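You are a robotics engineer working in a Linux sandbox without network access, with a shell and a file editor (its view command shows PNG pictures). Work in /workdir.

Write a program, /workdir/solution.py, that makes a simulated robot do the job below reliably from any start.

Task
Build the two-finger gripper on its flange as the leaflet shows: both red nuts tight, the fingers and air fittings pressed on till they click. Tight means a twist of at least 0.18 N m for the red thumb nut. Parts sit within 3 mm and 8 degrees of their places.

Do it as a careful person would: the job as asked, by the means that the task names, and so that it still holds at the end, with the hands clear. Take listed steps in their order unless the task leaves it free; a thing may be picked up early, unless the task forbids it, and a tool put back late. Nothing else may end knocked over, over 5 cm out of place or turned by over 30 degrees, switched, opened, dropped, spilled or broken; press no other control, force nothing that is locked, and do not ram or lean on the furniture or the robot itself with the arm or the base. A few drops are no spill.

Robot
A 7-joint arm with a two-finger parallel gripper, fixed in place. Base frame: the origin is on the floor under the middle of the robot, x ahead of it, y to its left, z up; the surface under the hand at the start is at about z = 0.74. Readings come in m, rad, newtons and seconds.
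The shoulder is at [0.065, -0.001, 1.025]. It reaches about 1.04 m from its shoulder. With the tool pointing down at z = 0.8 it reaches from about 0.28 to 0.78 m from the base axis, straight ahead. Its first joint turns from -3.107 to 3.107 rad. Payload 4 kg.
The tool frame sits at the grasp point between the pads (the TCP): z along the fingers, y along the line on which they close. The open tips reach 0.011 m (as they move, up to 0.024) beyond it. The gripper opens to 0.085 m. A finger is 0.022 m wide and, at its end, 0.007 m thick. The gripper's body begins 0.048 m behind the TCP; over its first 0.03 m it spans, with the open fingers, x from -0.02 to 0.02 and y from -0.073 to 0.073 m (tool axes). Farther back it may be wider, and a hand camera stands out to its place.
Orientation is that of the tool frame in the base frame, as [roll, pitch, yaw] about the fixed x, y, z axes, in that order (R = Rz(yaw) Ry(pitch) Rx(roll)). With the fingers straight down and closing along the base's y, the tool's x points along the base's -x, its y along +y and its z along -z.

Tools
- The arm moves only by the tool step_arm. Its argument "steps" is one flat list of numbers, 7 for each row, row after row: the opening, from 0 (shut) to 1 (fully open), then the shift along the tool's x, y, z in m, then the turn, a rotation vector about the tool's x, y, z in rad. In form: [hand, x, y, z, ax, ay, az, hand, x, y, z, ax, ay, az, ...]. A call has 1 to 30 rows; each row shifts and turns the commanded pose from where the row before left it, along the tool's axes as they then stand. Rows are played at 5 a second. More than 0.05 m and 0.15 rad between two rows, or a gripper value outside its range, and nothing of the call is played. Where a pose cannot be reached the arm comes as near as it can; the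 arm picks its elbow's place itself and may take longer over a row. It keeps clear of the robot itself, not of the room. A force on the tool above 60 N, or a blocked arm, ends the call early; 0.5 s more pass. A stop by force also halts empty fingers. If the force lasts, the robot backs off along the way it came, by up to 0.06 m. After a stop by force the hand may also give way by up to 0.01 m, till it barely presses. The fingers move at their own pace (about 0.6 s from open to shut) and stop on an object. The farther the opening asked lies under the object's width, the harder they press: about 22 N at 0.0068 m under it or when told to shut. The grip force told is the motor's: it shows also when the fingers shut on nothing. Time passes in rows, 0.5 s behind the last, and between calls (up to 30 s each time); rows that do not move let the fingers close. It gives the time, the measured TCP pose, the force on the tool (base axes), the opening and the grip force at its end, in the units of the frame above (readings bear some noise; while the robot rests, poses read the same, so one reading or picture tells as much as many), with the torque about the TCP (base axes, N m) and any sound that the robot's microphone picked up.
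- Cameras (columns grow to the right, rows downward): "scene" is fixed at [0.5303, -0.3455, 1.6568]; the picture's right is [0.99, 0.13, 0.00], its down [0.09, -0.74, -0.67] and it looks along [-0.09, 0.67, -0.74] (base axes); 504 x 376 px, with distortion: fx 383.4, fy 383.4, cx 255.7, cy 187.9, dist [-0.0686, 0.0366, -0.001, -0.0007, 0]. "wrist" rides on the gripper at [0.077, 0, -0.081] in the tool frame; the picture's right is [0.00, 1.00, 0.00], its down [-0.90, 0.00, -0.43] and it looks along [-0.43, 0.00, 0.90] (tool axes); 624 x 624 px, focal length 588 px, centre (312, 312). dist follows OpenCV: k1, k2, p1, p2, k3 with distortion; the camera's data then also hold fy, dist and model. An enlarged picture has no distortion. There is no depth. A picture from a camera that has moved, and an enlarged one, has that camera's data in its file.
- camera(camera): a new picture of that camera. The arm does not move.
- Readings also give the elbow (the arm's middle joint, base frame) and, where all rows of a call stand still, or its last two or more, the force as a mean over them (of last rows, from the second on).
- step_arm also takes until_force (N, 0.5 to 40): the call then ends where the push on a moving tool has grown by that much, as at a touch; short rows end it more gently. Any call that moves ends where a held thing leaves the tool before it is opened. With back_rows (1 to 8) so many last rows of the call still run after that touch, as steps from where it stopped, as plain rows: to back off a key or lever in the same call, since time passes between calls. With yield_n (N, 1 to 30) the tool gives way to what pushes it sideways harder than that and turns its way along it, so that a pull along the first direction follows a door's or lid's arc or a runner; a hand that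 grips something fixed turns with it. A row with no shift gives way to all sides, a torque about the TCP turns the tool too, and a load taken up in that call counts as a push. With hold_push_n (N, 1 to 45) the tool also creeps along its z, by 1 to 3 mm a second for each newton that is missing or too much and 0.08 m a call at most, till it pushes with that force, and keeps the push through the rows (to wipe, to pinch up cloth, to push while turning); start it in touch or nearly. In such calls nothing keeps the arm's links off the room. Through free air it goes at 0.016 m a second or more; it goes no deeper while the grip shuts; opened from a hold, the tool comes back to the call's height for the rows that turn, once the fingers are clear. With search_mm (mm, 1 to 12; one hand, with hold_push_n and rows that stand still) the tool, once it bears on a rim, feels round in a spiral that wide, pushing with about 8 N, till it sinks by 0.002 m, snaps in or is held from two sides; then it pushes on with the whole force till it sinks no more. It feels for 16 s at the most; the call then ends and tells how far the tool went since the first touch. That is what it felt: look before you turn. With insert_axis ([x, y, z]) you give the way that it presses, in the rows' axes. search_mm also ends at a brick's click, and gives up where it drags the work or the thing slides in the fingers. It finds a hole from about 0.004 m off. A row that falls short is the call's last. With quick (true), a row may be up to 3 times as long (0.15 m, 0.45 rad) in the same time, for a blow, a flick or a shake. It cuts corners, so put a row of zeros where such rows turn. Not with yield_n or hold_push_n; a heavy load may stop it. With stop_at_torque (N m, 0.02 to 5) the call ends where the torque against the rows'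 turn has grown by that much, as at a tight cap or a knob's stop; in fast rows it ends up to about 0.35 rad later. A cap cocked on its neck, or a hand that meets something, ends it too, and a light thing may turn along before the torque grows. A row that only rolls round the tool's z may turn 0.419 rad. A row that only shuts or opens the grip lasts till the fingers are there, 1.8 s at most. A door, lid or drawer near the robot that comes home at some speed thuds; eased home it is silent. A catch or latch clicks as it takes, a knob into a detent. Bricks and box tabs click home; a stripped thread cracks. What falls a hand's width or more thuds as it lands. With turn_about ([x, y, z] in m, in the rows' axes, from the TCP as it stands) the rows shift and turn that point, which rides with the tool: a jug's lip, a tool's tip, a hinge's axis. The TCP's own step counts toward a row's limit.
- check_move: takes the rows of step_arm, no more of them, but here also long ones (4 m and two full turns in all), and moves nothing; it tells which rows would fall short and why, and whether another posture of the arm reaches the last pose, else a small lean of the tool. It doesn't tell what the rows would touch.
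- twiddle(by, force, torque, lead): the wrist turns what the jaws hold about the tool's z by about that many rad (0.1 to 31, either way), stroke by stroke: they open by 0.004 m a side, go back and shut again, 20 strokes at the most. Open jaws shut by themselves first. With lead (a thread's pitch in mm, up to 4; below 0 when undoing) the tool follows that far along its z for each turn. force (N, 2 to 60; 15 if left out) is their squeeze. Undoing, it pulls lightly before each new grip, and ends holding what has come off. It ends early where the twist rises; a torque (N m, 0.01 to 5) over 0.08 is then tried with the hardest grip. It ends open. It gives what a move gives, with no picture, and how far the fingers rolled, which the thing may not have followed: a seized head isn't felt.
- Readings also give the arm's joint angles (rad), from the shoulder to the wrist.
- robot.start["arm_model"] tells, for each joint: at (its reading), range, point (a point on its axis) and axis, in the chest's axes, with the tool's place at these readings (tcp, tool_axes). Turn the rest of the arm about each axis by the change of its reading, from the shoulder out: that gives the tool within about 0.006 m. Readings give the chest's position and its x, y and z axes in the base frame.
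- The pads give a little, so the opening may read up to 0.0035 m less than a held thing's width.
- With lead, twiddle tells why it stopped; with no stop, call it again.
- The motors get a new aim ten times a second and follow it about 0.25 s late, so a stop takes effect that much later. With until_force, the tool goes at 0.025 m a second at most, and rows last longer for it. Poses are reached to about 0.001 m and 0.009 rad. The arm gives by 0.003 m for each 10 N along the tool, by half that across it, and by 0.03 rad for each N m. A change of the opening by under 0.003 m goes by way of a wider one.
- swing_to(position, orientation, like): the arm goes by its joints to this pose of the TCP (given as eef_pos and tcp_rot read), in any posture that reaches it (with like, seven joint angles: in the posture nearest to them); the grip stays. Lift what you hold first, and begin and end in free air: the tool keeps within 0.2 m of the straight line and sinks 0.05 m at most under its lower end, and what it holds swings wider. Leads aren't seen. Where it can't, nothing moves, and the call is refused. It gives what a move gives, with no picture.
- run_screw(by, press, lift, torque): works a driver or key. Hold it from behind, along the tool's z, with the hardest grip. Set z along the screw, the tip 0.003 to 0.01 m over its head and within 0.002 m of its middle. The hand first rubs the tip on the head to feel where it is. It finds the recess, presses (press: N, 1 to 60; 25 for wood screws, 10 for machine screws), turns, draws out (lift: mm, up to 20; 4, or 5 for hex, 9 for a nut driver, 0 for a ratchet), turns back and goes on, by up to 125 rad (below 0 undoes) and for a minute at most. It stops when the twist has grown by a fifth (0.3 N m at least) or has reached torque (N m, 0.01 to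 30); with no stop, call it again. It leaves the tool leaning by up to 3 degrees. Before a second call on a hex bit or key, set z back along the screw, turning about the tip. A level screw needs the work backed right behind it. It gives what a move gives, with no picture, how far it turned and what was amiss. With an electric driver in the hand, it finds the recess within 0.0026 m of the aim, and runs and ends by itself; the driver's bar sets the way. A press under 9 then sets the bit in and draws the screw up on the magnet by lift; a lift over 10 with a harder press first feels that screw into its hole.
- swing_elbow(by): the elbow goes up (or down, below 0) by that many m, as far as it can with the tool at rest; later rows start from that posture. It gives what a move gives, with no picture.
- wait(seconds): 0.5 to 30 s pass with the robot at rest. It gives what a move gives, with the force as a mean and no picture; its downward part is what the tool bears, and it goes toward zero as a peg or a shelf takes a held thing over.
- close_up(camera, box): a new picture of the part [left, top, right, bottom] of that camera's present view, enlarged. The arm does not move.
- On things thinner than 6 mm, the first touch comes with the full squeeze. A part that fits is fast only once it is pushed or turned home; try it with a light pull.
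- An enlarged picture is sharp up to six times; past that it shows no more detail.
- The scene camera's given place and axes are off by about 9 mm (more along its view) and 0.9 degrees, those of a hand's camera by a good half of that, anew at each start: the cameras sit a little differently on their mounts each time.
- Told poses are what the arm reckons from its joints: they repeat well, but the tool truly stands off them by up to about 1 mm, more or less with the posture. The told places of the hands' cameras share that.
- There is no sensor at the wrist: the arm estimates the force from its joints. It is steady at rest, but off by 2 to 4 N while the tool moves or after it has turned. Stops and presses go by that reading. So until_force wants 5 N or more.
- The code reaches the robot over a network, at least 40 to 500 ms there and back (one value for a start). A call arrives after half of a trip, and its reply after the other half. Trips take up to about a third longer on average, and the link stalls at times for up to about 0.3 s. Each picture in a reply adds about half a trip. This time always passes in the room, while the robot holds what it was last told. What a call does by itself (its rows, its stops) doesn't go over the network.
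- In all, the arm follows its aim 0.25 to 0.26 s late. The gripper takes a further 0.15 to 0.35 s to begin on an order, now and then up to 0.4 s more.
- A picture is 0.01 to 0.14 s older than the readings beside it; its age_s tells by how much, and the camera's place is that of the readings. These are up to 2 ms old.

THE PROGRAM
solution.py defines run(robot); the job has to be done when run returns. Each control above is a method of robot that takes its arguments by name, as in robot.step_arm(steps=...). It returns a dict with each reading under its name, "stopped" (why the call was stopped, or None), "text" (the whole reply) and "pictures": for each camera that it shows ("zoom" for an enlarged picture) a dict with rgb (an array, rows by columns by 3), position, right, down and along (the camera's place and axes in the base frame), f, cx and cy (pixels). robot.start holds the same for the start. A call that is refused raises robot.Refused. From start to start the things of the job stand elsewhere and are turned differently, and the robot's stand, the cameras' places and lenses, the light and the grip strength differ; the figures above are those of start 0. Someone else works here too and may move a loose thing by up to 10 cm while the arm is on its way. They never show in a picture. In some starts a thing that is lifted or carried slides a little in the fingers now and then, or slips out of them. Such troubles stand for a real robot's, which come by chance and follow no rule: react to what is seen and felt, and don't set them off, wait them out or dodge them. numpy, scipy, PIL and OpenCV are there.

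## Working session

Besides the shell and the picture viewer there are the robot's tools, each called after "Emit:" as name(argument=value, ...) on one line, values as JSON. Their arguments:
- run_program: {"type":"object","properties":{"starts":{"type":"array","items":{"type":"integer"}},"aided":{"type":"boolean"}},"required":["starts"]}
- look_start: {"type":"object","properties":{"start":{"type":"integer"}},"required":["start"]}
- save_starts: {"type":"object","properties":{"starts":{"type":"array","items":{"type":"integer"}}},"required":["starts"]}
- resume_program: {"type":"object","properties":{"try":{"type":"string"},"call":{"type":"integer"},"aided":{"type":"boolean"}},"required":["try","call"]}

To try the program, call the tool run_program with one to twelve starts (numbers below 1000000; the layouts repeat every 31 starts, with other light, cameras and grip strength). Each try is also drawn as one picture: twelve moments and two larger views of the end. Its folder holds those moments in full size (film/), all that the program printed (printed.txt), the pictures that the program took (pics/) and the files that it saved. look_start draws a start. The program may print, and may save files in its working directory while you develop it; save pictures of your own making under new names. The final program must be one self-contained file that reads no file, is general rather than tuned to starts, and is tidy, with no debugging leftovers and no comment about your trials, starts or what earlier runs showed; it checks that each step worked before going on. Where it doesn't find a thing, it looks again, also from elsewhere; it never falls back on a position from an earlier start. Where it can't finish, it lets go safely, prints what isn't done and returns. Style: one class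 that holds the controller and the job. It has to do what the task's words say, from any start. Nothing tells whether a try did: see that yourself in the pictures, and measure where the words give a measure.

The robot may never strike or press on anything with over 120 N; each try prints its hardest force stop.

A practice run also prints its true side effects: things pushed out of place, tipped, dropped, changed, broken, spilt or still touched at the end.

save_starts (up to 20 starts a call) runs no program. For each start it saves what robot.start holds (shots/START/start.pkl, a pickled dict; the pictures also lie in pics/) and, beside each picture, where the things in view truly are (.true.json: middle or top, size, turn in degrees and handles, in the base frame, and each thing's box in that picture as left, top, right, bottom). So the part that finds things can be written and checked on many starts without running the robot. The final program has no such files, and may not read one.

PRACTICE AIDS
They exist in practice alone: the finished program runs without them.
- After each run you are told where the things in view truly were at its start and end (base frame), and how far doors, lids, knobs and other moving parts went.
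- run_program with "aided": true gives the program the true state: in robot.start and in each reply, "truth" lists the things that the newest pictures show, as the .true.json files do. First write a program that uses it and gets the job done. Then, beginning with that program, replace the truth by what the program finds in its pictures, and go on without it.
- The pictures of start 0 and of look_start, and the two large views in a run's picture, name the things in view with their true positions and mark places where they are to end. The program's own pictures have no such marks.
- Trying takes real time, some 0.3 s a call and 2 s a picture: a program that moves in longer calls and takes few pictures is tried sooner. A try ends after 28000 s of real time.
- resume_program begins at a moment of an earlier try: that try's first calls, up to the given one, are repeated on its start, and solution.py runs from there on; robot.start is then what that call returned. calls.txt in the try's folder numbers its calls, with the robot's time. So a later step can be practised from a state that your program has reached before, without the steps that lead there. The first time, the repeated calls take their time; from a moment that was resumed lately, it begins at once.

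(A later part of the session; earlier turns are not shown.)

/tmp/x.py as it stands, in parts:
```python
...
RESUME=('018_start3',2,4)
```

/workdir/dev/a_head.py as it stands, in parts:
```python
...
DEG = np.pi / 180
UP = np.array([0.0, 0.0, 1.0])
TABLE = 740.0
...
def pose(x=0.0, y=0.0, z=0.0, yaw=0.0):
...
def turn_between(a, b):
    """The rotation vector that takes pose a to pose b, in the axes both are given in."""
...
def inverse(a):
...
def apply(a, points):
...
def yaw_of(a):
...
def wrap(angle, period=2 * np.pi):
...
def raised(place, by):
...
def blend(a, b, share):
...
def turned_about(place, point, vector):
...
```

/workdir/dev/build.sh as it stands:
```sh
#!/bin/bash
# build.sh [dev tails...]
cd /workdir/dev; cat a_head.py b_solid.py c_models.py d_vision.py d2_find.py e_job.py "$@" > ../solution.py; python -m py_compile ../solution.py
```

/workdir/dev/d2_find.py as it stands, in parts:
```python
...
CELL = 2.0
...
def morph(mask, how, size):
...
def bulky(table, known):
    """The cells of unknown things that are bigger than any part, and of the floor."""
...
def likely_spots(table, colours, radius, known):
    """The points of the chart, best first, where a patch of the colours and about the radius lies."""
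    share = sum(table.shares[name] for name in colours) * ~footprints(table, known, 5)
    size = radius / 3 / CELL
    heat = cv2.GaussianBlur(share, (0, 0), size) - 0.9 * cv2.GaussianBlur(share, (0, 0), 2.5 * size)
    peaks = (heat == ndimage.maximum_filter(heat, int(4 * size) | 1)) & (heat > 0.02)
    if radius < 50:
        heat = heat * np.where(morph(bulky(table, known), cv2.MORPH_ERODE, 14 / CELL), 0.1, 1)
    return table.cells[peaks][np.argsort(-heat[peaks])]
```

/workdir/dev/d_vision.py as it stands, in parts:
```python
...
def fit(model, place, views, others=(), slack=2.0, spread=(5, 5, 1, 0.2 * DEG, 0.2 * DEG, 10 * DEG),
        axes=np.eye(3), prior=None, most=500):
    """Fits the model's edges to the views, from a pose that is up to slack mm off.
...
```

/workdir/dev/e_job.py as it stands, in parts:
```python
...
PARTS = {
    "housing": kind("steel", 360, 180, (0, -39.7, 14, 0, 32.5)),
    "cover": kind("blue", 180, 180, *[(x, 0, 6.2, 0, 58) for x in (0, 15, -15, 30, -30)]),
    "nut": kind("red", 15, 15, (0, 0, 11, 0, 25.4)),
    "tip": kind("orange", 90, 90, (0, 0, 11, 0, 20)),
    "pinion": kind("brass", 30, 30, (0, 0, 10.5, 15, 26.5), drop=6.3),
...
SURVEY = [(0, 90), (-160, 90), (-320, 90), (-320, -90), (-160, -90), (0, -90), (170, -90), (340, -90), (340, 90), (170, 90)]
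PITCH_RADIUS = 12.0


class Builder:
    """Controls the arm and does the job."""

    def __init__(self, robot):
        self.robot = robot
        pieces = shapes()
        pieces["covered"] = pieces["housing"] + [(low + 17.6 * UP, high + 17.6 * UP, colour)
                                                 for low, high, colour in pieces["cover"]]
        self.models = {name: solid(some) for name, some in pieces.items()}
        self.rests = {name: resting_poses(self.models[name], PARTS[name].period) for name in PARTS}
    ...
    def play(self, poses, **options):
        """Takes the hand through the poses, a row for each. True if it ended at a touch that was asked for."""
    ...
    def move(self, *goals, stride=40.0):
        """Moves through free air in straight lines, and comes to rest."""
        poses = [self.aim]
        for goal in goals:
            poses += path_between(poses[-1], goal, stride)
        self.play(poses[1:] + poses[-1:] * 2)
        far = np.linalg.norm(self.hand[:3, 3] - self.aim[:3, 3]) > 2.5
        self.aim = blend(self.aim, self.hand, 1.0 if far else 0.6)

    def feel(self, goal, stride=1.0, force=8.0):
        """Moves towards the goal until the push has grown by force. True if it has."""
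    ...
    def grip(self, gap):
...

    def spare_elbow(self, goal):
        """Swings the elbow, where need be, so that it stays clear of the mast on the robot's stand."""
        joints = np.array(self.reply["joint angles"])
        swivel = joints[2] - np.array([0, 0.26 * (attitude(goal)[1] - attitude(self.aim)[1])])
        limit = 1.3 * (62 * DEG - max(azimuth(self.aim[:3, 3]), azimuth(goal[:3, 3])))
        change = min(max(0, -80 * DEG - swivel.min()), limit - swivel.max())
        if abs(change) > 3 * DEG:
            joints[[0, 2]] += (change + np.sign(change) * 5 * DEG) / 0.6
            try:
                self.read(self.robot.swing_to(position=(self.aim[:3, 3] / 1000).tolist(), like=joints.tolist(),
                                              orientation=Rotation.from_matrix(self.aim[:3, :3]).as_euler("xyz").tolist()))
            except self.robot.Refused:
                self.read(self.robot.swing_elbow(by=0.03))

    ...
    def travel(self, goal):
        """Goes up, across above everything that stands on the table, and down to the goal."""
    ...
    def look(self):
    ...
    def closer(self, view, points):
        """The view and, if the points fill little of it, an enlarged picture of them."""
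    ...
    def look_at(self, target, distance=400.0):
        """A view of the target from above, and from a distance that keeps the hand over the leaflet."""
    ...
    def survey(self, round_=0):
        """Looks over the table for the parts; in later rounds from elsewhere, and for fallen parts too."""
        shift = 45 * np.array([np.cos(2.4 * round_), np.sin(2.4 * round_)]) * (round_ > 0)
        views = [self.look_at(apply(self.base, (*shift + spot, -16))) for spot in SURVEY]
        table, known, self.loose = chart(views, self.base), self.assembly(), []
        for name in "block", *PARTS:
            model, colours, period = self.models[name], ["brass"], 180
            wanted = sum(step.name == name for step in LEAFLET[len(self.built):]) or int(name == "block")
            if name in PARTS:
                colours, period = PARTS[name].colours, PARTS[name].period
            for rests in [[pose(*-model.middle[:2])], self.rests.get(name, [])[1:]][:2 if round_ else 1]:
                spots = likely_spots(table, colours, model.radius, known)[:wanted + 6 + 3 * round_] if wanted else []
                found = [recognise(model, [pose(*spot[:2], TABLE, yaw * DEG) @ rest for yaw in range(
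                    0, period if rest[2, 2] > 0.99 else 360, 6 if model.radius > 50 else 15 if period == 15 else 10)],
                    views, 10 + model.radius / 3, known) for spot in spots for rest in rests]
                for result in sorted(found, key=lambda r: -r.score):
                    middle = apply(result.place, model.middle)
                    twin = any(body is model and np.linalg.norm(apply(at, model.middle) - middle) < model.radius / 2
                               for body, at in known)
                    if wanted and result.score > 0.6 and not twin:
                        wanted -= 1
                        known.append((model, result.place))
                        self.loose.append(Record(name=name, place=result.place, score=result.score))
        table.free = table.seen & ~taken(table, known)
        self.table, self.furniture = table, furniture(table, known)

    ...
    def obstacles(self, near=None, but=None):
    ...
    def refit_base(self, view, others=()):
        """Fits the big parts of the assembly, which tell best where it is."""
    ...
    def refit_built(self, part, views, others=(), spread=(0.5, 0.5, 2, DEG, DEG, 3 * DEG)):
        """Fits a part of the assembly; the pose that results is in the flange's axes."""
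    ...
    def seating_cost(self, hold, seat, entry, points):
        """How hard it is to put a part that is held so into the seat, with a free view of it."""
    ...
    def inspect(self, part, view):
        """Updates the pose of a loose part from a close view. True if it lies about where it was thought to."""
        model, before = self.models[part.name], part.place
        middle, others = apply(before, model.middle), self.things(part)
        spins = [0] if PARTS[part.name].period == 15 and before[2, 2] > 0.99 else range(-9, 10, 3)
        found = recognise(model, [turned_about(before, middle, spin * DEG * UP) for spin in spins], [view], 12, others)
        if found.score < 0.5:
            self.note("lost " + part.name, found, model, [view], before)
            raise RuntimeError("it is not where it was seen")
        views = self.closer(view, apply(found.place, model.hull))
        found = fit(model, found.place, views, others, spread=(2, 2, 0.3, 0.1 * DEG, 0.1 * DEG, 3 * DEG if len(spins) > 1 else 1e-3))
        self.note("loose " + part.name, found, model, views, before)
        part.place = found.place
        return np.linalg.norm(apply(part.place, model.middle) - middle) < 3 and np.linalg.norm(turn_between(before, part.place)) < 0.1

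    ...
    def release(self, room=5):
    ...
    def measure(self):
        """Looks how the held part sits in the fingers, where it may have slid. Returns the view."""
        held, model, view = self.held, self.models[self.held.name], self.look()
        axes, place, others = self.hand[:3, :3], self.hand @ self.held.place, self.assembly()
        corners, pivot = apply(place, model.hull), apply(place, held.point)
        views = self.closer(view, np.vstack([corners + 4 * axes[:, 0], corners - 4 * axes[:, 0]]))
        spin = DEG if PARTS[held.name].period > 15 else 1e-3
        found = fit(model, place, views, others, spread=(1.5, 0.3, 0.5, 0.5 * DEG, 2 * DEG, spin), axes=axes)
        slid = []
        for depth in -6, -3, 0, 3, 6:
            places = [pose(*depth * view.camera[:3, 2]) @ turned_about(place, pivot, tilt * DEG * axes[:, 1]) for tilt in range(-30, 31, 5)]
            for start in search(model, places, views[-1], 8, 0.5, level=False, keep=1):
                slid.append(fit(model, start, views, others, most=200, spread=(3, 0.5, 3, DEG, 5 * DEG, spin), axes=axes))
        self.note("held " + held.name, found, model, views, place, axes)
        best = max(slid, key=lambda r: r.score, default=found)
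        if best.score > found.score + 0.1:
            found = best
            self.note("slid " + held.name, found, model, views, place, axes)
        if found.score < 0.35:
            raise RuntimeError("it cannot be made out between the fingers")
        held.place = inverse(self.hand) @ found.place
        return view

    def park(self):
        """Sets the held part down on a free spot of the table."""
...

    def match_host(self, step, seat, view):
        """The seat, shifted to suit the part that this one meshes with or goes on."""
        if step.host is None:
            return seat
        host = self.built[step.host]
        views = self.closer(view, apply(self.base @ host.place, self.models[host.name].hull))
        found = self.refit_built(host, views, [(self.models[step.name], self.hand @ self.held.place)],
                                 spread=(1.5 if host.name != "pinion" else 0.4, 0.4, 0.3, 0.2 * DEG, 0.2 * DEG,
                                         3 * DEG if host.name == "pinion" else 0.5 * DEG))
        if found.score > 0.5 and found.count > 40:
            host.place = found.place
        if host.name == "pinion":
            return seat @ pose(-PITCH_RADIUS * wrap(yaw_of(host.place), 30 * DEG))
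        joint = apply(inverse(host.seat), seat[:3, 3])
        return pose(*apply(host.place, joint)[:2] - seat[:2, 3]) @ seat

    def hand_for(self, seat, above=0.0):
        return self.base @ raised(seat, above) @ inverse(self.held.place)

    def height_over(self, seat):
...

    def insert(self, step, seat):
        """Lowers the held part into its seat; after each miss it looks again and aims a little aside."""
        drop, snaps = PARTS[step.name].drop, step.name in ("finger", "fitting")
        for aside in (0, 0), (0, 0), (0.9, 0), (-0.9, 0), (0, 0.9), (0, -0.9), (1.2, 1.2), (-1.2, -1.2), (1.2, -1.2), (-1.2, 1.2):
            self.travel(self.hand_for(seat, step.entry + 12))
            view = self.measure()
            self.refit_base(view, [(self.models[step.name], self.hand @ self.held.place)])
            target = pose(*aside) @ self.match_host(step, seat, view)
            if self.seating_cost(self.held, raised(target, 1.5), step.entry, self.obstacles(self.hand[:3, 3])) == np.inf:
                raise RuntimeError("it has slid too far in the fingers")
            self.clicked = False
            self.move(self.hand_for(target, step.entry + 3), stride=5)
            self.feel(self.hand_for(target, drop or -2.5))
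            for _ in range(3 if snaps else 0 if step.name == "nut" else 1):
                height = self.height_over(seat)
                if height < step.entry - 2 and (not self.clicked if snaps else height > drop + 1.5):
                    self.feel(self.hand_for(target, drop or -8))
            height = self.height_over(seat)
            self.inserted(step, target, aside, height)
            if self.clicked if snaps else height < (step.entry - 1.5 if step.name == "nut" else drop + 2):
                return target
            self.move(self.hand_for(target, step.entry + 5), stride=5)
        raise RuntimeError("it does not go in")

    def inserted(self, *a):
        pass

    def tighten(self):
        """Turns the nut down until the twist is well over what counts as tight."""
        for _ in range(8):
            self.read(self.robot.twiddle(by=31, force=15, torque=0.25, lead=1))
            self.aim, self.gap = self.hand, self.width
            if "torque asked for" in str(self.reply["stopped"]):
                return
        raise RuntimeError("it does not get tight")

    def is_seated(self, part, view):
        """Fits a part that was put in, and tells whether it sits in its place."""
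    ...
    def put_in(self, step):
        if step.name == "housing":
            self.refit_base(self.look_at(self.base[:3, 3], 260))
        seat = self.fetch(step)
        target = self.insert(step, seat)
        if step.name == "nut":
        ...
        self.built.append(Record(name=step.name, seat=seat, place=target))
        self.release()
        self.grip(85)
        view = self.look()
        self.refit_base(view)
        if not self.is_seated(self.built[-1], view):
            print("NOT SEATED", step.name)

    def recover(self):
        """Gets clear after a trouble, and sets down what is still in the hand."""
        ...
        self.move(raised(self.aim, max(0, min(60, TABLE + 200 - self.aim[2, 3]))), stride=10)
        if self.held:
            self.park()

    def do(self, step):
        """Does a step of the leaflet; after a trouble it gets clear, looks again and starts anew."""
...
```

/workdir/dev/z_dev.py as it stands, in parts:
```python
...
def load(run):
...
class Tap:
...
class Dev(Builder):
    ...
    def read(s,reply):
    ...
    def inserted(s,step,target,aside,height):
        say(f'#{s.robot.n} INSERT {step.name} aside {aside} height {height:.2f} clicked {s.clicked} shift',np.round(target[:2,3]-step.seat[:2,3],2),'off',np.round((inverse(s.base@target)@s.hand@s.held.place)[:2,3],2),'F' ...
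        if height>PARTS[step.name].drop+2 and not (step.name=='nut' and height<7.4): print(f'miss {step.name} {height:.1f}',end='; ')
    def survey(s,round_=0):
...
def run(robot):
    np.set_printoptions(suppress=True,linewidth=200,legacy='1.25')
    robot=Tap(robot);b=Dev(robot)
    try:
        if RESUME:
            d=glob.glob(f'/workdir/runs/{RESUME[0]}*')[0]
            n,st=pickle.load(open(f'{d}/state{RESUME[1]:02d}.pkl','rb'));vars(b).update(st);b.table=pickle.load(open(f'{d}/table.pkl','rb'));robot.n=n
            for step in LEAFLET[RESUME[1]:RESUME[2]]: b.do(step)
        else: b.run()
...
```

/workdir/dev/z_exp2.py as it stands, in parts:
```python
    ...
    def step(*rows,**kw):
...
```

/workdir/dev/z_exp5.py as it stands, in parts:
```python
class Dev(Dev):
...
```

```bash
cd /workdir/dev; python - <<'E'
s=open('z_dev.py').read()
s=s.replace("    robot=Tap(robot);b=Dev(robot)\n    try:\n        if RESUME:","    robot=Tap(robot)\n    if RESUME: robot.start=pickle.load(open('/workdir/shots/0/start.pkl','rb'))\n    b=Dev(robot)\n    try:\n        if RESUME:")
open('z_dev.py','w').write(s)
E
(cat z_exp5.py; echo "RESUME=('018_start3',2,4)") > /tmp/x.py; ./build.sh z_dev.py /tmp/x.py; wc -l *.py | grep -E " [a-e]"
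```

```text
    77 a_head.py
   107 b_solid.py
   139 c_models.py
   178 d2_find.py
   181 d_vision.py
   606 e_job.py
   299 e_job_old.py
```

Emit:
resume_program(try="018_start3", call=86)

```text
start 3: the program ran to its end; ended at 438 s after 121 calls; force stops 0; side effects: none; picture: runs/020_start3/film.png
truly, at the start (base frame, m): gripper housing middle [0.385, 0.607, 0.749], turned -164.0 degrees; brass pinion middle [0.368, 0.447, 0.746], turned 50.0 degrees; gripper cover middle [0.643, 0.026, 0.744], turned -60.0 degrees; toothed rack middle [0.531, 0.554, 0.755], turned -116.0 degrees; dowel pin middle [0.421, 0.316, 0.75], turned 160.0 degrees; finger tip middle [0.673, 0.425, 0.749], turned 17.0 degrees; toothed rack middle [0.313, 0.494, 0.755], turned -76.0 degrees; dowel pin middle [0.355, 0.331, 0.75], turned -76.0 degrees; finger tip middle [0.75, 0.193, 0.749], turned -148.0 degrees; jaw sensor middle [0.453, 0.171, 0.757], turned -42.0 degrees; snap-on finger middle [0.551, 0.489, 0.764], turned 43.0 degrees; red thumb nut middle [0.504, 0.227, 0.747], turned -73.0 degrees; air fitting middle [0.364, 0.256, 0.754], turned 128.0 degrees; snap-on finger middle [0.749, 0.049, 0.764], turned -143.0 degrees; red thumb nut middle [0.685, 0.362, 0.747], turned -97.0 degrees; air fitting middle [0.241, 0.548, 0.754], turned 82.0 degrees
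truly, at the end (base frame, m): gripper housing middle [0.497, 0.356, 0.765], turned -45.0 degrees; brass pinion middle [0.507, 0.365, 0.768], turned 21.0 degrees; gripper cover middle [0.643, 0.026, 0.744], turned -60.0 degrees; toothed rack middle [0.495, 0.352, 0.777], turned 135.0 degrees; dowel pin middle [0.421, 0.316, 0.75], turned 160.0 degrees; finger tip middle [0.673, 0.425, 0.749], turned 17.0 degrees; toothed rack middle [0.522, 0.374, 0.777], turned -45.0 degrees; dowel pin middle [0.355, 0.331, 0.75], turned -76.0 degrees; jaw sensor middle [0.453, 0.171, 0.757], turned -42.0 degrees; snap-on finger middle [0.551, 0.489, 0.764], turned 43.0 degrees; red thumb nut middle [0.504, 0.227, 0.747], turned -73.0 degrees; air fitting middle [0.364, 0.256, 0.754], turned 128.0 degrees; snap-on finger middle [0.749, 0.049, 0.764], turned -143.0 degrees; red thumb nut middle [0.685, 0.362, 0.747], turned -97.0 degrees; air fitting middle [0.241, 0.548, 0.754], turned 82.0 degrees; parts block middle [0.256, 0.447, 0.747], turned -45.0 degrees
miss rack 11.9; miss rack 11.5; miss rack 11.5; miss rack 11.5; miss rack 11.4; miss rack 10.8; miss rack 11.4; miss rack 12.0; END t 436.7 calls 208 built 4
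```

```bash
cd /workdir/runs; grep -vE "base:" 020_start3/dev.txt | cut -c1-330; cd ../dev; (cat z_exp5.py; echo "RESUME=('018_start3',13,16)") > /tmp/x.py; ./build.sh z_dev.py /tmp/x.py
```

```text
#87 PLAN rack t 165.8 at [316. 496. 739.] up 1.00 cost 0.2/8.4 gap 18 pt [20, 0, 18] lean 0/0 roll 47/101 
#91 loose rack: score 0.84 n 1008 d [-0.36 -0.67  0.54] [-0.   0.2  0.5]
#95 picked gap 8.0 force 40.7
#99 held rack: score 0.91 n 770 d [ 0.24 -0.04 -0.86] [ 0.   0.1 -0. ]
#100 built pinion: score 0.83 n 694 d [ 0.52  0.2  -0.3 ] [-0.1  0.   0.2]
#102 INSERT rack aside (0, 0.9) height 11.85 clicked False shift [0.05 0.9 ] off [0.17 0.08] F [-0.5, 0.3, 1.4]
#103   t 202.4 heard None stop stopped in row 2: it sank and bears again, or is held from two sides; the commanded pose is now the measured one gap 8.0 at [538. 360. 800.] F [-1.1, 0.3, 0.8]
SEARCH 7.5 ['chest position: [0.0, 0.0001, 1.0247]', 'chest axes: [[1.0, 0.0, 0.0], [0.0, 1.0, 0.0], [0.0, 0.0, 1.0]]', 'stopped in row 2: it sank and bears again, or is held from two sides; the commanded pose is now the measured one']
#103 INSERT rack aside (0, 0.9) height 0.16 clicked False shift [0.05 0.  ] off [-0.06 -1.26] F [-1.1, 0.3, 0.8]
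#107 held rack: score 0.85 n 766 d [-0.04 -0.19 -1.57] [ 0.3  3.8 -0. ]
#108 built pinion: score 0.78 n 742 d [ 0.17 -0.52 -0.08] [-0.  -0.   5.7]
#110 INSERT rack aside (1.3, 0) height 11.46 clicked False shift [0.15 0.  ] off [-0.29  0.85] F [0.7, -0.5, 1.2]
#111   t 223.1 heard None stop stopped in row 2: it sank and bears again, or is held from two sides; the commanded pose is now the measured one gap 8.0 at [533. 364. 800.] F [-0.2, 0.7, 0.7]
SEARCH 9.4 ['chest position: [0.0, 0.0001, 1.0247]', 'chest axes: [[1.0, 0.0, 0.0], [0.0, 1.0, 0.0], [0.0, 0.0, 1.0]]', 'stopped in row 2: it sank and bears again, or is held from two sides; the commanded pose is now the measured one']
#111 INSERT rack aside (1.3, 0) height -0.15 clicked False shift [-1.15  0.  ] off [-4.02 -0.87] F [-0.2, 0.7, 0.7]
#115 held rack: score 0.89 n 762 d [-0.05  0.08 -0.7 ] [-0.3  1.6 -0.2]
#116 built pinion: score 0.44 n 658 d [-0.72  0.1   0.22] [-0.  -0.1  3.3]
#118 INSERT rack aside (-1.3, 0.5) height 11.52 clicked False shift [-2.45  0.5 ] off [0.38 0.13] F [1.1, 0.1, 0.4]
#119   t 244.2 heard None stop stopped in row 2: it sank and bears again, or is held from two sides; the commanded pose is now the measured one gap 8.0 at [532. 366. 799.] F [0.2, 0.2, -0.3]
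SEARCH 9.1 ['chest position: [0.0, 0.0001, 1.0247]', 'chest axes: [[1.0, 0.0, 0.0], [0.0, 1.0, 0.0], [0.0, 0.0, 1.0]]', 'stopped in row 2: it sank and bears again, or is held from two sides; the commanded pose is now the measured one']
#119 INSERT rack aside (-1.3, 0.5) height -0.49 clicked False shift [-1.15  0.  ] off [-5.05 -1.01] F [0.2, 0.2, -0.3]
#123 held rack: score 0.87 n 750 d [-0.05 -0.08 -0.4 ] [-0.2  1.1  0.1]
#124 built pinion: score 0.79 n 682 d [ 0.01  0.09 -0.04] [-0.2  0.  -1.9]
#126 INSERT rack aside (0, -1.3) height 11.52 clicked False shift [-0.75 -1.3 ] off [-0.51  0.  ] F [-0.2, -0.1, 0.9]
#127   t 259.6 heard None stop stopped in row 2: it sank and bears again, or is held from two sides; the commanded pose is now the measured one gap 8.0 at [536. 362. 799.] F [-0.1, 1.1, 1.1]
SEARCH 4.0 ['chest position: [0.0, 0.0001, 1.0247]', 'chest axes: [[1.0, 0.0, 0.0], [0.0, 1.0, 0.0], [0.0, 0.0, 1.0]]', 'stopped in row 2: it sank and bears again, or is held from two sides; the commanded pose is now the measured one']
#127 INSERT rack aside (0, -1.3) height -0.18 clicked False shift [-0.75  0.  ] off [ 0.58 -0.01] F [-0.1, 1.1, 1.1]
#131 held rack: score 0.85 n 750 d [ 0.01 -0.   -0.1 ] [ 0.1  0.2 -0. ]
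#132 built pinion: score 0.76 n 654 d [-0.15 -0.09  0.04] [-0.2 -0.   1.7]
#134 INSERT rack aside (1.5, 1.5) height 11.41 clicked False shift [0.4 1.5] off [0.27 0.48] F [-0.7, 0.6, 1.0]
#135   t 282.4 heard None stop stopped in row 2: it sank and bears again, or is held from two sides; the commanded pose is now the measured one gap 8.0 at [535. 363. 799.] F [-0.5, 1.1, 0.4]
SEARCH 11.4 ['chest position: [0.0, 0.0001, 1.0247]', 'chest axes: [[1.0, 0.0, 0.0], [0.0, 1.0, 0.0], [0.0, 0.0, 1.0]]', 'stopped in row 2: it sank and bears again, or is held from two sides; the commanded pose is now the measured one']
#135 INSERT rack aside (1.5, 1.5) height -0.62 clicked False shift [-1.1  0. ] off [-1.24 -0.78] F [-0.5, 1.1, 0.4]
#140 built rack: score 0.63 n 1118 d [ 0.22  0.16 -1.18] [-3.2  0.1 -0.1]
#140 PLAN rack t 288.6 at [533. 554. 739.] up 1.00 cost 3.1/3.1 gap 18 pt [20, 0, 18] lean 15/15 roll 18/7 PARK
#144 loose rack: score 0.79 n 1146 d [-0.54 -0.75  0.69] [0.  0.  0.4]
#148 picked gap 8.4 force 41.3
#152 held rack: score 0.85 n 966 d [-0.26 -0.03 -0.  ] [ 0.4 -0.1  0. ]
#156 PLAN rack t 320.8 at [374. 501. 740.] up 1.00 cost 0.0/8.6 gap 18 pt [20, 0, 18] lean 0/0 roll 7/-83 
#160 loose rack: score 0.86 n 984 d [ 0.22  0.38 -0.2 ] [0.1 0.2 0.3]
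#164 picked gap 8.0 force 40.7
#169 held rack: score 0.89 n 806 d [ 0.34 -0.1  -0.47] [ 0.6  0.4 -0.1]
#170 built pinion: score 0.76 n 628 d [-0.27  0.12 -0.02] [-0.   0.1  6.2]
#172 INSERT rack aside (0, 0.9) height 0.17 clicked False shift [2.41 0.9 ] off [-0.27  0.37] F [-0.5, -0.9, 1.5]
#176 held rack: score 0.90 n 800 d [0.   0.04 0.  ] [0.1 0.  0.1]
#177 built pinion: score 0.78 n 710 d [0.2  0.2  0.15] [0.1 0.  0.7]
#179 INSERT rack aside (1.3, 0) height -0.43 clicked False shift [3.87 0.  ] off [0.16 0.11] F [-1.1, -1.5, 3.0]
#183 held rack: score 0.90 n 806 d [-0.01 -0.02  0.01] [-0.1 -0.  -0. ]
#184 built pinion: score 0.77 n 704 d [0.2  0.12 0.15] [ 0.  -0.   0.7]
#186 INSERT rack aside (-1.3, 0.5) height 10.76 clicked False shift [1.42 0.5 ] off [0.03 0.13] F [-0.2, 0.9, -0.6]
SEARCH 18.2 ['chest position: [-0.0003, -0.0, 1.0247]', 'chest axes: [[1.0, 0.0, 0.0003], [0.0, 1.0, 0.0001], [-0.0003, -0.0001, 1.0]]']
#187 INSERT rack aside (-1.3, 0.5) height -1.04 clicked False shift [2.72 0.  ] off [ 3.36 -0.94] F [-6.9, -0.7, 9.7]
#191 held rack: score 0.88 n 800 d [ 0.12 -0.01 -0.61] [ 0.2  0.4 -0.1]
#192 built pinion: score 0.75 n 724 d [-0.    0.09 -0.01] [ 0.1 -0.  -4.9]
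#194 INSERT rack aside (0, -1.3) height 11.39 clicked False shift [ 1.69 -1.3 ] off [-0.68 -0.42] F [-0.3, -0.3, 0.2]
#195   t 410.6 heard None stop stopped in row 2: it sank and bears again, or is held from two sides; the commanded pose is now the measured one gap 8.0 at [477. 370. 799.] F [-1.0, -0.7, 0.6]
SEARCH 4.3 ['chest position: [0.0, 0.0001, 1.0247]', 'chest axes: [[1.0, 0.0, 0.0], [0.0, 1.0, 0.0], [0.0, 0.0, 1.0]]', 'stopped in row 2: it sank and bears again, or is held from two sides; the commanded pose is now the measured one']
#195 INSERT rack aside (0, -1.3) height -0.61 clicked False shift [1.69 0.  ] off [0.53 0.1 ] F [-1.0, -0.7, 0.6]
#199 held rack: score 0.87 n 844 d [ 0.01  0.01 -0.12] [-0.6  0.2  0.1]
#200 built pinion: score 0.76 n 750 d [-0.4   0.21  0.09] [ 0.  -0.  -2.5]
#202 INSERT rack aside (1.5, 1.5) height 12.00 clicked False shift [2.66 1.5 ] off [-0.44 -0.21] F [-0.8, 0.9, 0.4]
#203   t 430.6 heard None stop stopped in row 2: it sank and bears again, or is held from two sides; the commanded pose is now the measured one gap 8.0 at [480. 365. 798.] F [0.5, 0.6, 1.1]
SEARCH 8.5 ['chest position: [0.0, 0.0001, 1.0247]', 'chest axes: [[1.0, 0.0, 0.0], [0.0, 1.0, 0.0], [0.0, 0.0, 1.0]]', 'stopped in row 2: it sank and bears again, or is held from two sides; the commanded pose is now the measured one']
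#203 INSERT rack aside (1.5, 1.5) height -0.19 clicked False shift [1.16 0.  ] off [-5.61  1.15] F [0.5, 0.6, 1.1]
#208 built rack: score 0.62 n 958 d [ 0.54 -0.16 -1.07] [0.4 0.5 0.3]
```

Emit:
resume_program(try="018_start3", call=417)

```text
start 3: the program ran to its end; ended at 962 s after 85 calls; force stops 0; side effects: gr rack1 on the floor; picture: runs/021_start3/film.png
truly, at the start (base frame, m): gripper housing middle [0.385, 0.607, 0.749], turned -164.0 degrees; brass pinion middle [0.368, 0.447, 0.746], turned 50.0 degrees; gripper cover middle [0.643, 0.026, 0.744], turned -60.0 degrees; toothed rack middle [0.531, 0.554, 0.755], turned -116.0 degrees; dowel pin middle [0.421, 0.316, 0.75], turned 160.0 degrees; finger tip middle [0.673, 0.425, 0.749], turned 17.0 degrees; toothed rack middle [0.313, 0.494, 0.755], turned -76.0 degrees; dowel pin middle [0.355, 0.331, 0.75], turned -76.0 degrees; finger tip middle [0.75, 0.193, 0.749], turned -148.0 degrees; jaw sensor middle [0.453, 0.171, 0.757], turned -42.0 degrees; snap-on finger middle [0.551, 0.489, 0.764], turned 43.0 degrees; red thumb nut middle [0.504, 0.227, 0.747], turned -73.0 degrees; air fitting middle [0.364, 0.256, 0.754], turned 128.0 degrees; snap-on finger middle [0.749, 0.049, 0.764], turned -143.0 degrees; red thumb nut middle [0.685, 0.362, 0.747], turned -97.0 degrees; air fitting middle [0.241, 0.548, 0.754], turned 82.0 degrees
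truly, at the end (base frame, m): gripper housing middle [0.497, 0.356, 0.765], turned -45.0 degrees; brass pinion middle [0.506, 0.365, 0.768], turned -14.0 degrees; gripper cover middle [0.644, 0.026, 0.744], turned -60.0 degrees; toothed rack middle [0.373, 0.503, 0.755], turned -121.0 degrees; dowel pin middle [0.382, 0.273, 0.75], turned 161.0 degrees; finger tip middle [0.669, 0.433, 0.749], turned 13.0 degrees; dowel pin middle [0.536, 0.336, 0.772], turned -104.0 degrees; jaw sensor middle [0.476, 0.335, 0.779], turned -13.0 degrees; snap-on finger middle [0.551, 0.489, 0.764], turned 43.0 degrees; red thumb nut middle [0.506, 0.223, 0.747], turned -77.0 degrees; air fitting middle [0.452, 0.359, 0.781], turned 135.0 degrees; snap-on finger middle [0.749, 0.049, 0.764], turned -143.0 degrees; red thumb nut middle [0.685, 0.362, 0.747], turned -97.0 degrees; air fitting middle [0.5, 0.311, 0.781], turned 75.0 degrees; parts block middle [0.266, 0.447, 0.747], turned -45.0 degrees; gripper leaflet middle [0.727, 0.593, 0.873], turned -45.0 degrees
miss fitting 7.6; miss fitting 8.2; miss sensor 13.3; miss sensor 13.7; NOT SEATED sensor
END t 960.8 calls 503 built 16
```

```bash
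cd /workdir/runs; grep -vE "base:" 021_start3/dev.txt | cut -c1-330
```

```text
#418 PLAN fitting t 1146.0 at [241. 549. 739.] up 1.00 cost 0.0/2.6 gap 26 pt [0, 0, 15.5] lean 0/0 roll -9/13 
#422 loose fitting: score 0.88 n 648 d [-0.41 -0.47  0.79] [ 0.1  0.  -5.2]
#426 picked gap 16.0 force 40.0
#430 held fitting: score 0.89 n 696 d [-0.27 -0.   -0.02] [ 0.4 -0.1  0.4]
#432 INSERT fitting aside (1.3, 0.9) height 7.63 clicked False shift [1.3 0.9] off [0.07 0.26] F [-0.5, -0.2, 0.4]
#433   t 816.2 heard snap stop stopped in row 2: it sank and bears again, or is held from two sides; the commanded pose is now the measured one gap 16.0 at [501. 313. 801.] F [1.3, -1.0, -1.3]
SEARCH 5.5 ['chest position: [0.0, 0.0001, 1.0247]', 'chest axes: [[1.0, 0.0, 0.0], [0.0, 1.0, 0.0], [0.0, 0.0, 1.0]]', 'heard: snap', 'stopped in row 2: it sank and bears again, or is held from two sides; the commanded pose is now the measured one']
#433 INSERT fitting aside (1.3, 0.9) height -0.26 clicked True shift [0. 0.] off [-0.66  0.01] F [1.3, -1.0, -1.3]
#438 built fitting: score 0.91 n 604 d [ 0.04 -0.06 -0.05] [-0.2  0.  -0.2]
#438 PLAN fitting t 822.1 at [365. 256. 740.] up 1.00 cost 0.0/3.8 gap 26 pt [0, 0, 15.5] lean 0/0 roll 4/6 
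#442 loose fitting: score 0.90 n 602 d [-0.6   0.36 -0.37] [ 0.1 -0.1 -1.5]
#446 picked gap 16.0 force 41.1
#450 held fitting: score 0.90 n 644 d [-0.53 -0.01  0.01] [ 0.2  0.1 -0.2]
#452 INSERT fitting aside (1.3, 0.9) height 8.21 clicked False shift [1.3 0.9] off [-0.24 -0.23] F [0.4, -1.3, 0.0]
#453   t 854.5 heard snap stop stopped in row 2: it sank and bears again, or is held from two sides; the commanded pose is now the measured one gap 16.0 at [452. 360. 801.] F [1.0, -0.8, -0.3]
SEARCH 5.9 ['chest position: [0.0, 0.0001, 1.0247]', 'chest axes: [[1.0, 0.0, 0.0], [0.0, 1.0, 0.0], [0.0, 0.0, 1.0]]', 'heard: snap', 'stopped in row 2: it sank and bears again, or is held from two sides; the commanded pose is now the measured one']
#453 INSERT fitting aside (1.3, 0.9) height 0.32 clicked True shift [0. 0.] off [-0.75  0.13] F [1.0, -0.8, -0.3]
#458 built fitting: score 0.88 n 602 d [-0.11 -0.    0.16] [-0.2 -0.   0.4]
#458 PLAN sensor t 860.6 at [453. 172. 740.] up 1.00 cost 0.0/0.0 gap 23 pt [0, 0, 28.5] lean 0/0 roll 0/10 
#462 loose sensor: score 0.83 n 712 d [ 0.25 -0.14  1.76] [-0.  -0.  -0.2]
#466 picked gap 13.2 force 40.8
#470 held sensor: score 0.73 n 724 d [-0.08  0.07  0.36] [-0.6 -0.4  0. ]
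#472 INSERT sensor aside (0, 0.9) height 1.77 clicked False shift [0.  0.9] off [-0.01  0.65] F [-1.8, -1.2, 1.6]
#476 held sensor: score 0.70 n 724 d [-0.04  0.    0.01] [-0.  -0.2  0. ]
#478 INSERT sensor aside (1.3, 0) height 1.52 clicked False shift [1.3 0. ] off [0.3  0.29] F [0.8, 0.4, 0.8]
#482 held sensor: score 0.70 n 724 d [-0.01 -0.01  0.01] [ 0. -0.  0.]
#484 INSERT sensor aside (-1.3, 0.5) height 1.63 clicked False shift [-1.3  0.5] off [ 0.18 -0.44] F [1.3, -3.3, 6.6]
#488 held sensor: score 0.71 n 724 d [-0.01  0.01  0.01] [-0.1  0.   0. ]
#490 INSERT sensor aside (0, -1.3) height 13.32 clicked False shift [ 0.  -1.3] off [ 0.97 -0.09] F [-1.1, 0.2, 0.6]
#491   t 938.1 heard None stop stopped in row 2: it sank and bears again, or is held from two sides; the commanded pose is now the measured one gap 12.8 at [478. 335. 810.] F [-0.4, 0.4, 1.3]
SEARCH 12.8 ['chest position: [0.0, 0.0001, 1.0247]', 'chest axes: [[1.0, 0.0, 0.0], [0.0, 1.0, 0.0], [0.0, 0.0, 1.0]]', 'stopped in row 2: it sank and bears again, or is held from two sides; the commanded pose is now the measured one']
#491 INSERT sensor aside (0, -1.3) height 1.02 clicked False shift [0. 0.] off [ 1.31 -1.2 ] F [-0.4, 0.4, 1.3]
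#495 held sensor: score 0.78 n 664 d [-0.01 -0.15 -0.53] [ 0.7 -0.9 -0. ]
#497 INSERT sensor aside (1.5, 1.5) height 13.69 clicked False shift [1.5 1.5] off [-0.08 -0.57] F [-0.5, -0.9, 2.2]
#498   t 954.3 heard None stop stopped in row 2: it sank and bears again, or is held from two sides; the commanded pose is now the measured one gap 12.8 at [476. 336. 810.] F [-1.2, -1.7, 2.0]
SEARCH 6.0 ['chest position: [0.0, 0.0001, 1.0247]', 'chest axes: [[1.0, 0.0, 0.0], [0.0, 1.0, 0.0], [0.0, 0.0, 1.0]]', 'stopped in row 2: it sank and bears again, or is held from two sides; the commanded pose is now the measured one']
#498 INSERT sensor aside (1.5, 1.5) height 1.49 clicked False shift [0. 0.] off [0.85 1.51] F [-1.2, -1.7, 2.0]
#503 built sensor: score 0.89 n 558 d [-0.31  0.91  2.62] [-0.5  0.   0. ]
```

```bash
cd /workdir/dev
python - <<'E'
s=open('e_job.py').read()
def rep(a,b,n=1):
    global s
    assert s.count(a)==n,(s.count(a),a)
    s=s.replace(a,b)
rep('''        far = np.linalg.norm(self.hand[:3, 3] - self.aim[:3, 3]) > 2.5
        self.aim = blend(self.aim, self.hand, 1.0 if far else 0.6)
''','''        short = np.linalg.norm(self.hand[:3, 3] - self.aim[:3, 3]) + 50 * np.linalg.norm(turn_between(self.hand, self.aim))
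        self.aim = blend(self.aim, self.hand, 1.0 if short > 3 else 0.8)
        if short > 12:
            raise RuntimeError("the arm fell short of a pose")
''')
rep('''    def spare_elbow(self, goal):''','''    def unwind(self):
        """Turns the wrist back to the middle of its range."""
        self.play([self.aim @ pose(yaw=angle) for angle in np.linspace(0, self.reply["joint angles"][6], 10)[1:]])

    def spare_elbow(self, goal):''')
rep('''        found = fit(model, found.place, views, others, spread=(2, 2, 0.3, 0.1 * DEG, 0.1 * DEG, 3 * DEG if len(spins) > 1 else 1e-3))
''','''        spin = wrap(turn_between(before, found.place)[2]) if len(spins) > 1 else 0
        prior = pose(*(apply(found.place, model.middle) - middle)[:2]) @ turned_about(before, middle, spin * UP)
        found = fit(model, found.place, views, others, prior=prior,
                    spread=(2, 2, 0.05, 0.02 * DEG, 0.02 * DEG, 3 * DEG if len(spins) > 1 else 1e-4))
''')
rep('''                        known.append((model, result.place))
                        self.loose.append(Record(name=name, place=result.place, score=result.score))
''','''                        place = raised(result.place, TABLE - apply(result.place, model.hull)[:, 2].min())
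                        known.append((model, place))
                        self.loose.append(Record(name=name, place=place, score=result.score))
''')
rep("spread=(1.5, 0.3, 0.5, 0.5 * DEG, 2 * DEG, spin), axes=axes)","spread=(1.5, 0.3, 0.1, 0.5 * DEG, 2 * DEG, spin), axes=axes)")
a=s.index('    def match_host(');b=s.index('    def hand_for(')
s=s[:a]+'''    def refit_host(self, host, view, others=()):
        """Sees where a part that can slide or turn in the housing stands now."""
        views = self.closer(view, apply(self.base @ host.place, self.models[host.name].hull))
        slide, spin = (0.4, 5 * DEG) if host.name == "pinion" else (2, 0.5 * DEG)
        found = self.refit_built(host, views, others, spread=(slide, 0.4, 0.1, 0.2 * DEG, 0.2 * DEG, spin))
        if found.score > 0.5 and found.count > 40:
            host.place = found.place

    def matched(self, step, seat):
        """The seat, shifted to suit the part that this one meshes with or goes on."""
        if step.host is None:
            return seat
        host = self.built[step.host]
        if host.name == "pinion":
            return seat @ pose(-PITCH_RADIUS * wrap(yaw_of(host.place), 30 * DEG), -RACK_PLAY)
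        return pose(*apply(host.place @ inverse(host.seat), seat[:3, 3])[:2] - seat[:2, 3]) @ seat

'''+s[b:]
a=s.index('    def insert(');b=s.index('    def inserted(')
s=s[:a]+'''    def press_home(self, step, seat):
        """Lowers the held part until it bears, and helps it on where that is safe. True if it went in."""
        drop, snaps = PARTS[step.name].drop, step.name in ("finger", "fitting")

        def is_in():
            return self.clicked if snaps else self.height_over(seat) < (step.entry - 1.2 if step.name == "nut" else drop + 2)

        self.clicked = False
        self.move(self.hand_for(seat, step.entry + 3), stride=5)
        self.feel(self.hand_for(seat, drop or -2.5))
        if not is_in() and step.name in ("dowel", "fitting", "sensor"):
            self.inserted(step, seat, "spiral", self.height_over(seat))
            self.read(self.robot.step_arm(steps=[0.0] * 14, hold_push_n=14 if snaps else 8, search_mm=2.5,
                                          insert_axis=(-self.hand[2, :3]).tolist()))
            self.aim = self.hand
        for force in (12, 18) if step.name not in ("rack", "nut") else ():
            if not is_in() and self.height_over(seat) < step.entry - 1.5:
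                self.inserted(step, seat, f"push {force}", self.height_over(seat))
                self.feel(self.hand_for(seat, drop or -8), force=force)
        return is_in()

    def insert(self, step, seat):
        """Puts the held part into its seat; after each miss it looks again and aims a little aside."""
        misses = []
        while len(misses) < 12:
            self.travel(self.hand_for(seat, step.entry + 12))
            view, part = self.measure(), [(self.models[step.name], self.hand @ self.held.place)]
            self.refit_base(view, part)
            if step.host is not None:
                self.refit_host(self.built[step.host], view, part)
            target = self.matched(step, seat)
            if self.seating_cost(self.held, raised(target, 1.5), step.entry, self.obstacles(self.hand[:3, 3])) == np.inf:
                raise RuntimeError("it has slid too far in the fingers")
            aside = likeliest_offset(misses)
            done = self.press_home(step, pose(*aside) @ target)
            self.inserted(step, pose(*aside) @ target, aside, self.height_over(seat))
            offset = apply(inverse(self.base) @ self.hand @ self.held.place, self.held.point) - apply(target, self.held.point)
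            if done:
                if step.name == "rack" and abs(offset[0] + target[0, 3] - seat[0, 3]) > 0.7:
                    self.feel(self.hand_for(seat, 0.7), stride=0.7)
                    return seat
                return target
            misses.append(offset[:2])
            self.move(raised(self.aim, step.entry + 5 - self.height_over(seat)), stride=5)
        raise RuntimeError("it does not go in")

'''+s[b:]
rep('''            if "torque asked for" in str(self.reply["stopped"]):
                return
''','''            if "torque asked for" in str(self.reply["stopped"]):
                return
            if "nothing" in str(self.reply["stopped"]):
                break
''')
rep('''        if step.name == "housing":
            self.refit_base(self.look_at(self.base[:3, 3], 260))
''','''        if step.name in ("housing", "finger"):
            view = self.look_at(apply(self.base, (0, 0, 20)), 220)
            self.refit_base(view)
            if step.host is not None:
                self.refit_host(self.built[step.host], view)
''')
rep('''        self.release()
        self.grip(85)
        view = self.look()
''','''        self.release()
        if step.name == "nut":
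            self.unwind()
        self.gap = 85.0
        self.move(self.aim)
        self.grip(85)
        view = self.look()
''')
rep('''PITCH_RADIUS = 12.0
''','''PITCH_RADIUS = 12.0
RACK_PLAY = 0.35


def likeliest_offset(misses):
    """Where a seat most likely is, relative to where it was seen, given the offsets that have missed it."""
    grid = np.mgrid[-20:21, -20:21].reshape(2, -1).T / 10
    chance = np.exp(-np.square(grid).sum(1) / (2 * 0.7 ** 2))
    for miss in misses:
        chance *= 1 - 0.9 * np.exp(-np.square(grid - miss).sum(1) / (2 * 0.45 ** 2))
    return grid[chance.argmax()]
''')
rep('''        if self.held:
            self.park()

    def do(''','''        if abs(self.reply["joint angles"][6]) > 140 * DEG:
            self.unwind()
        if self.held:
            self.park()

    def do(''')
open('e_job.py','w').write(s)
s=open('d2_find.py').read()
rep('''        heat = heat * np.where(morph(bulky(table, known), cv2.MORPH_ERODE, 14 / CELL), 0.1, 1)
''','''        peaks &= ~morph(bulky(table, known), cv2.MORPH_ERODE, 14 / CELL)
''')
open('d2_find.py','w').write(s)
s=open('z_dev.py').read()
rep("        if height>PARTS[step.name].drop+2 and not (step.name=='nut' and height<7.4): print","        if not isinstance(aside,str) and height>PARTS[step.name].drop+2 and not (step.name=='nut' and height<7.7): print")
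open('z_dev.py','w').write(s)
E
./build.sh z_dev.py
```

```text
(no output)
```

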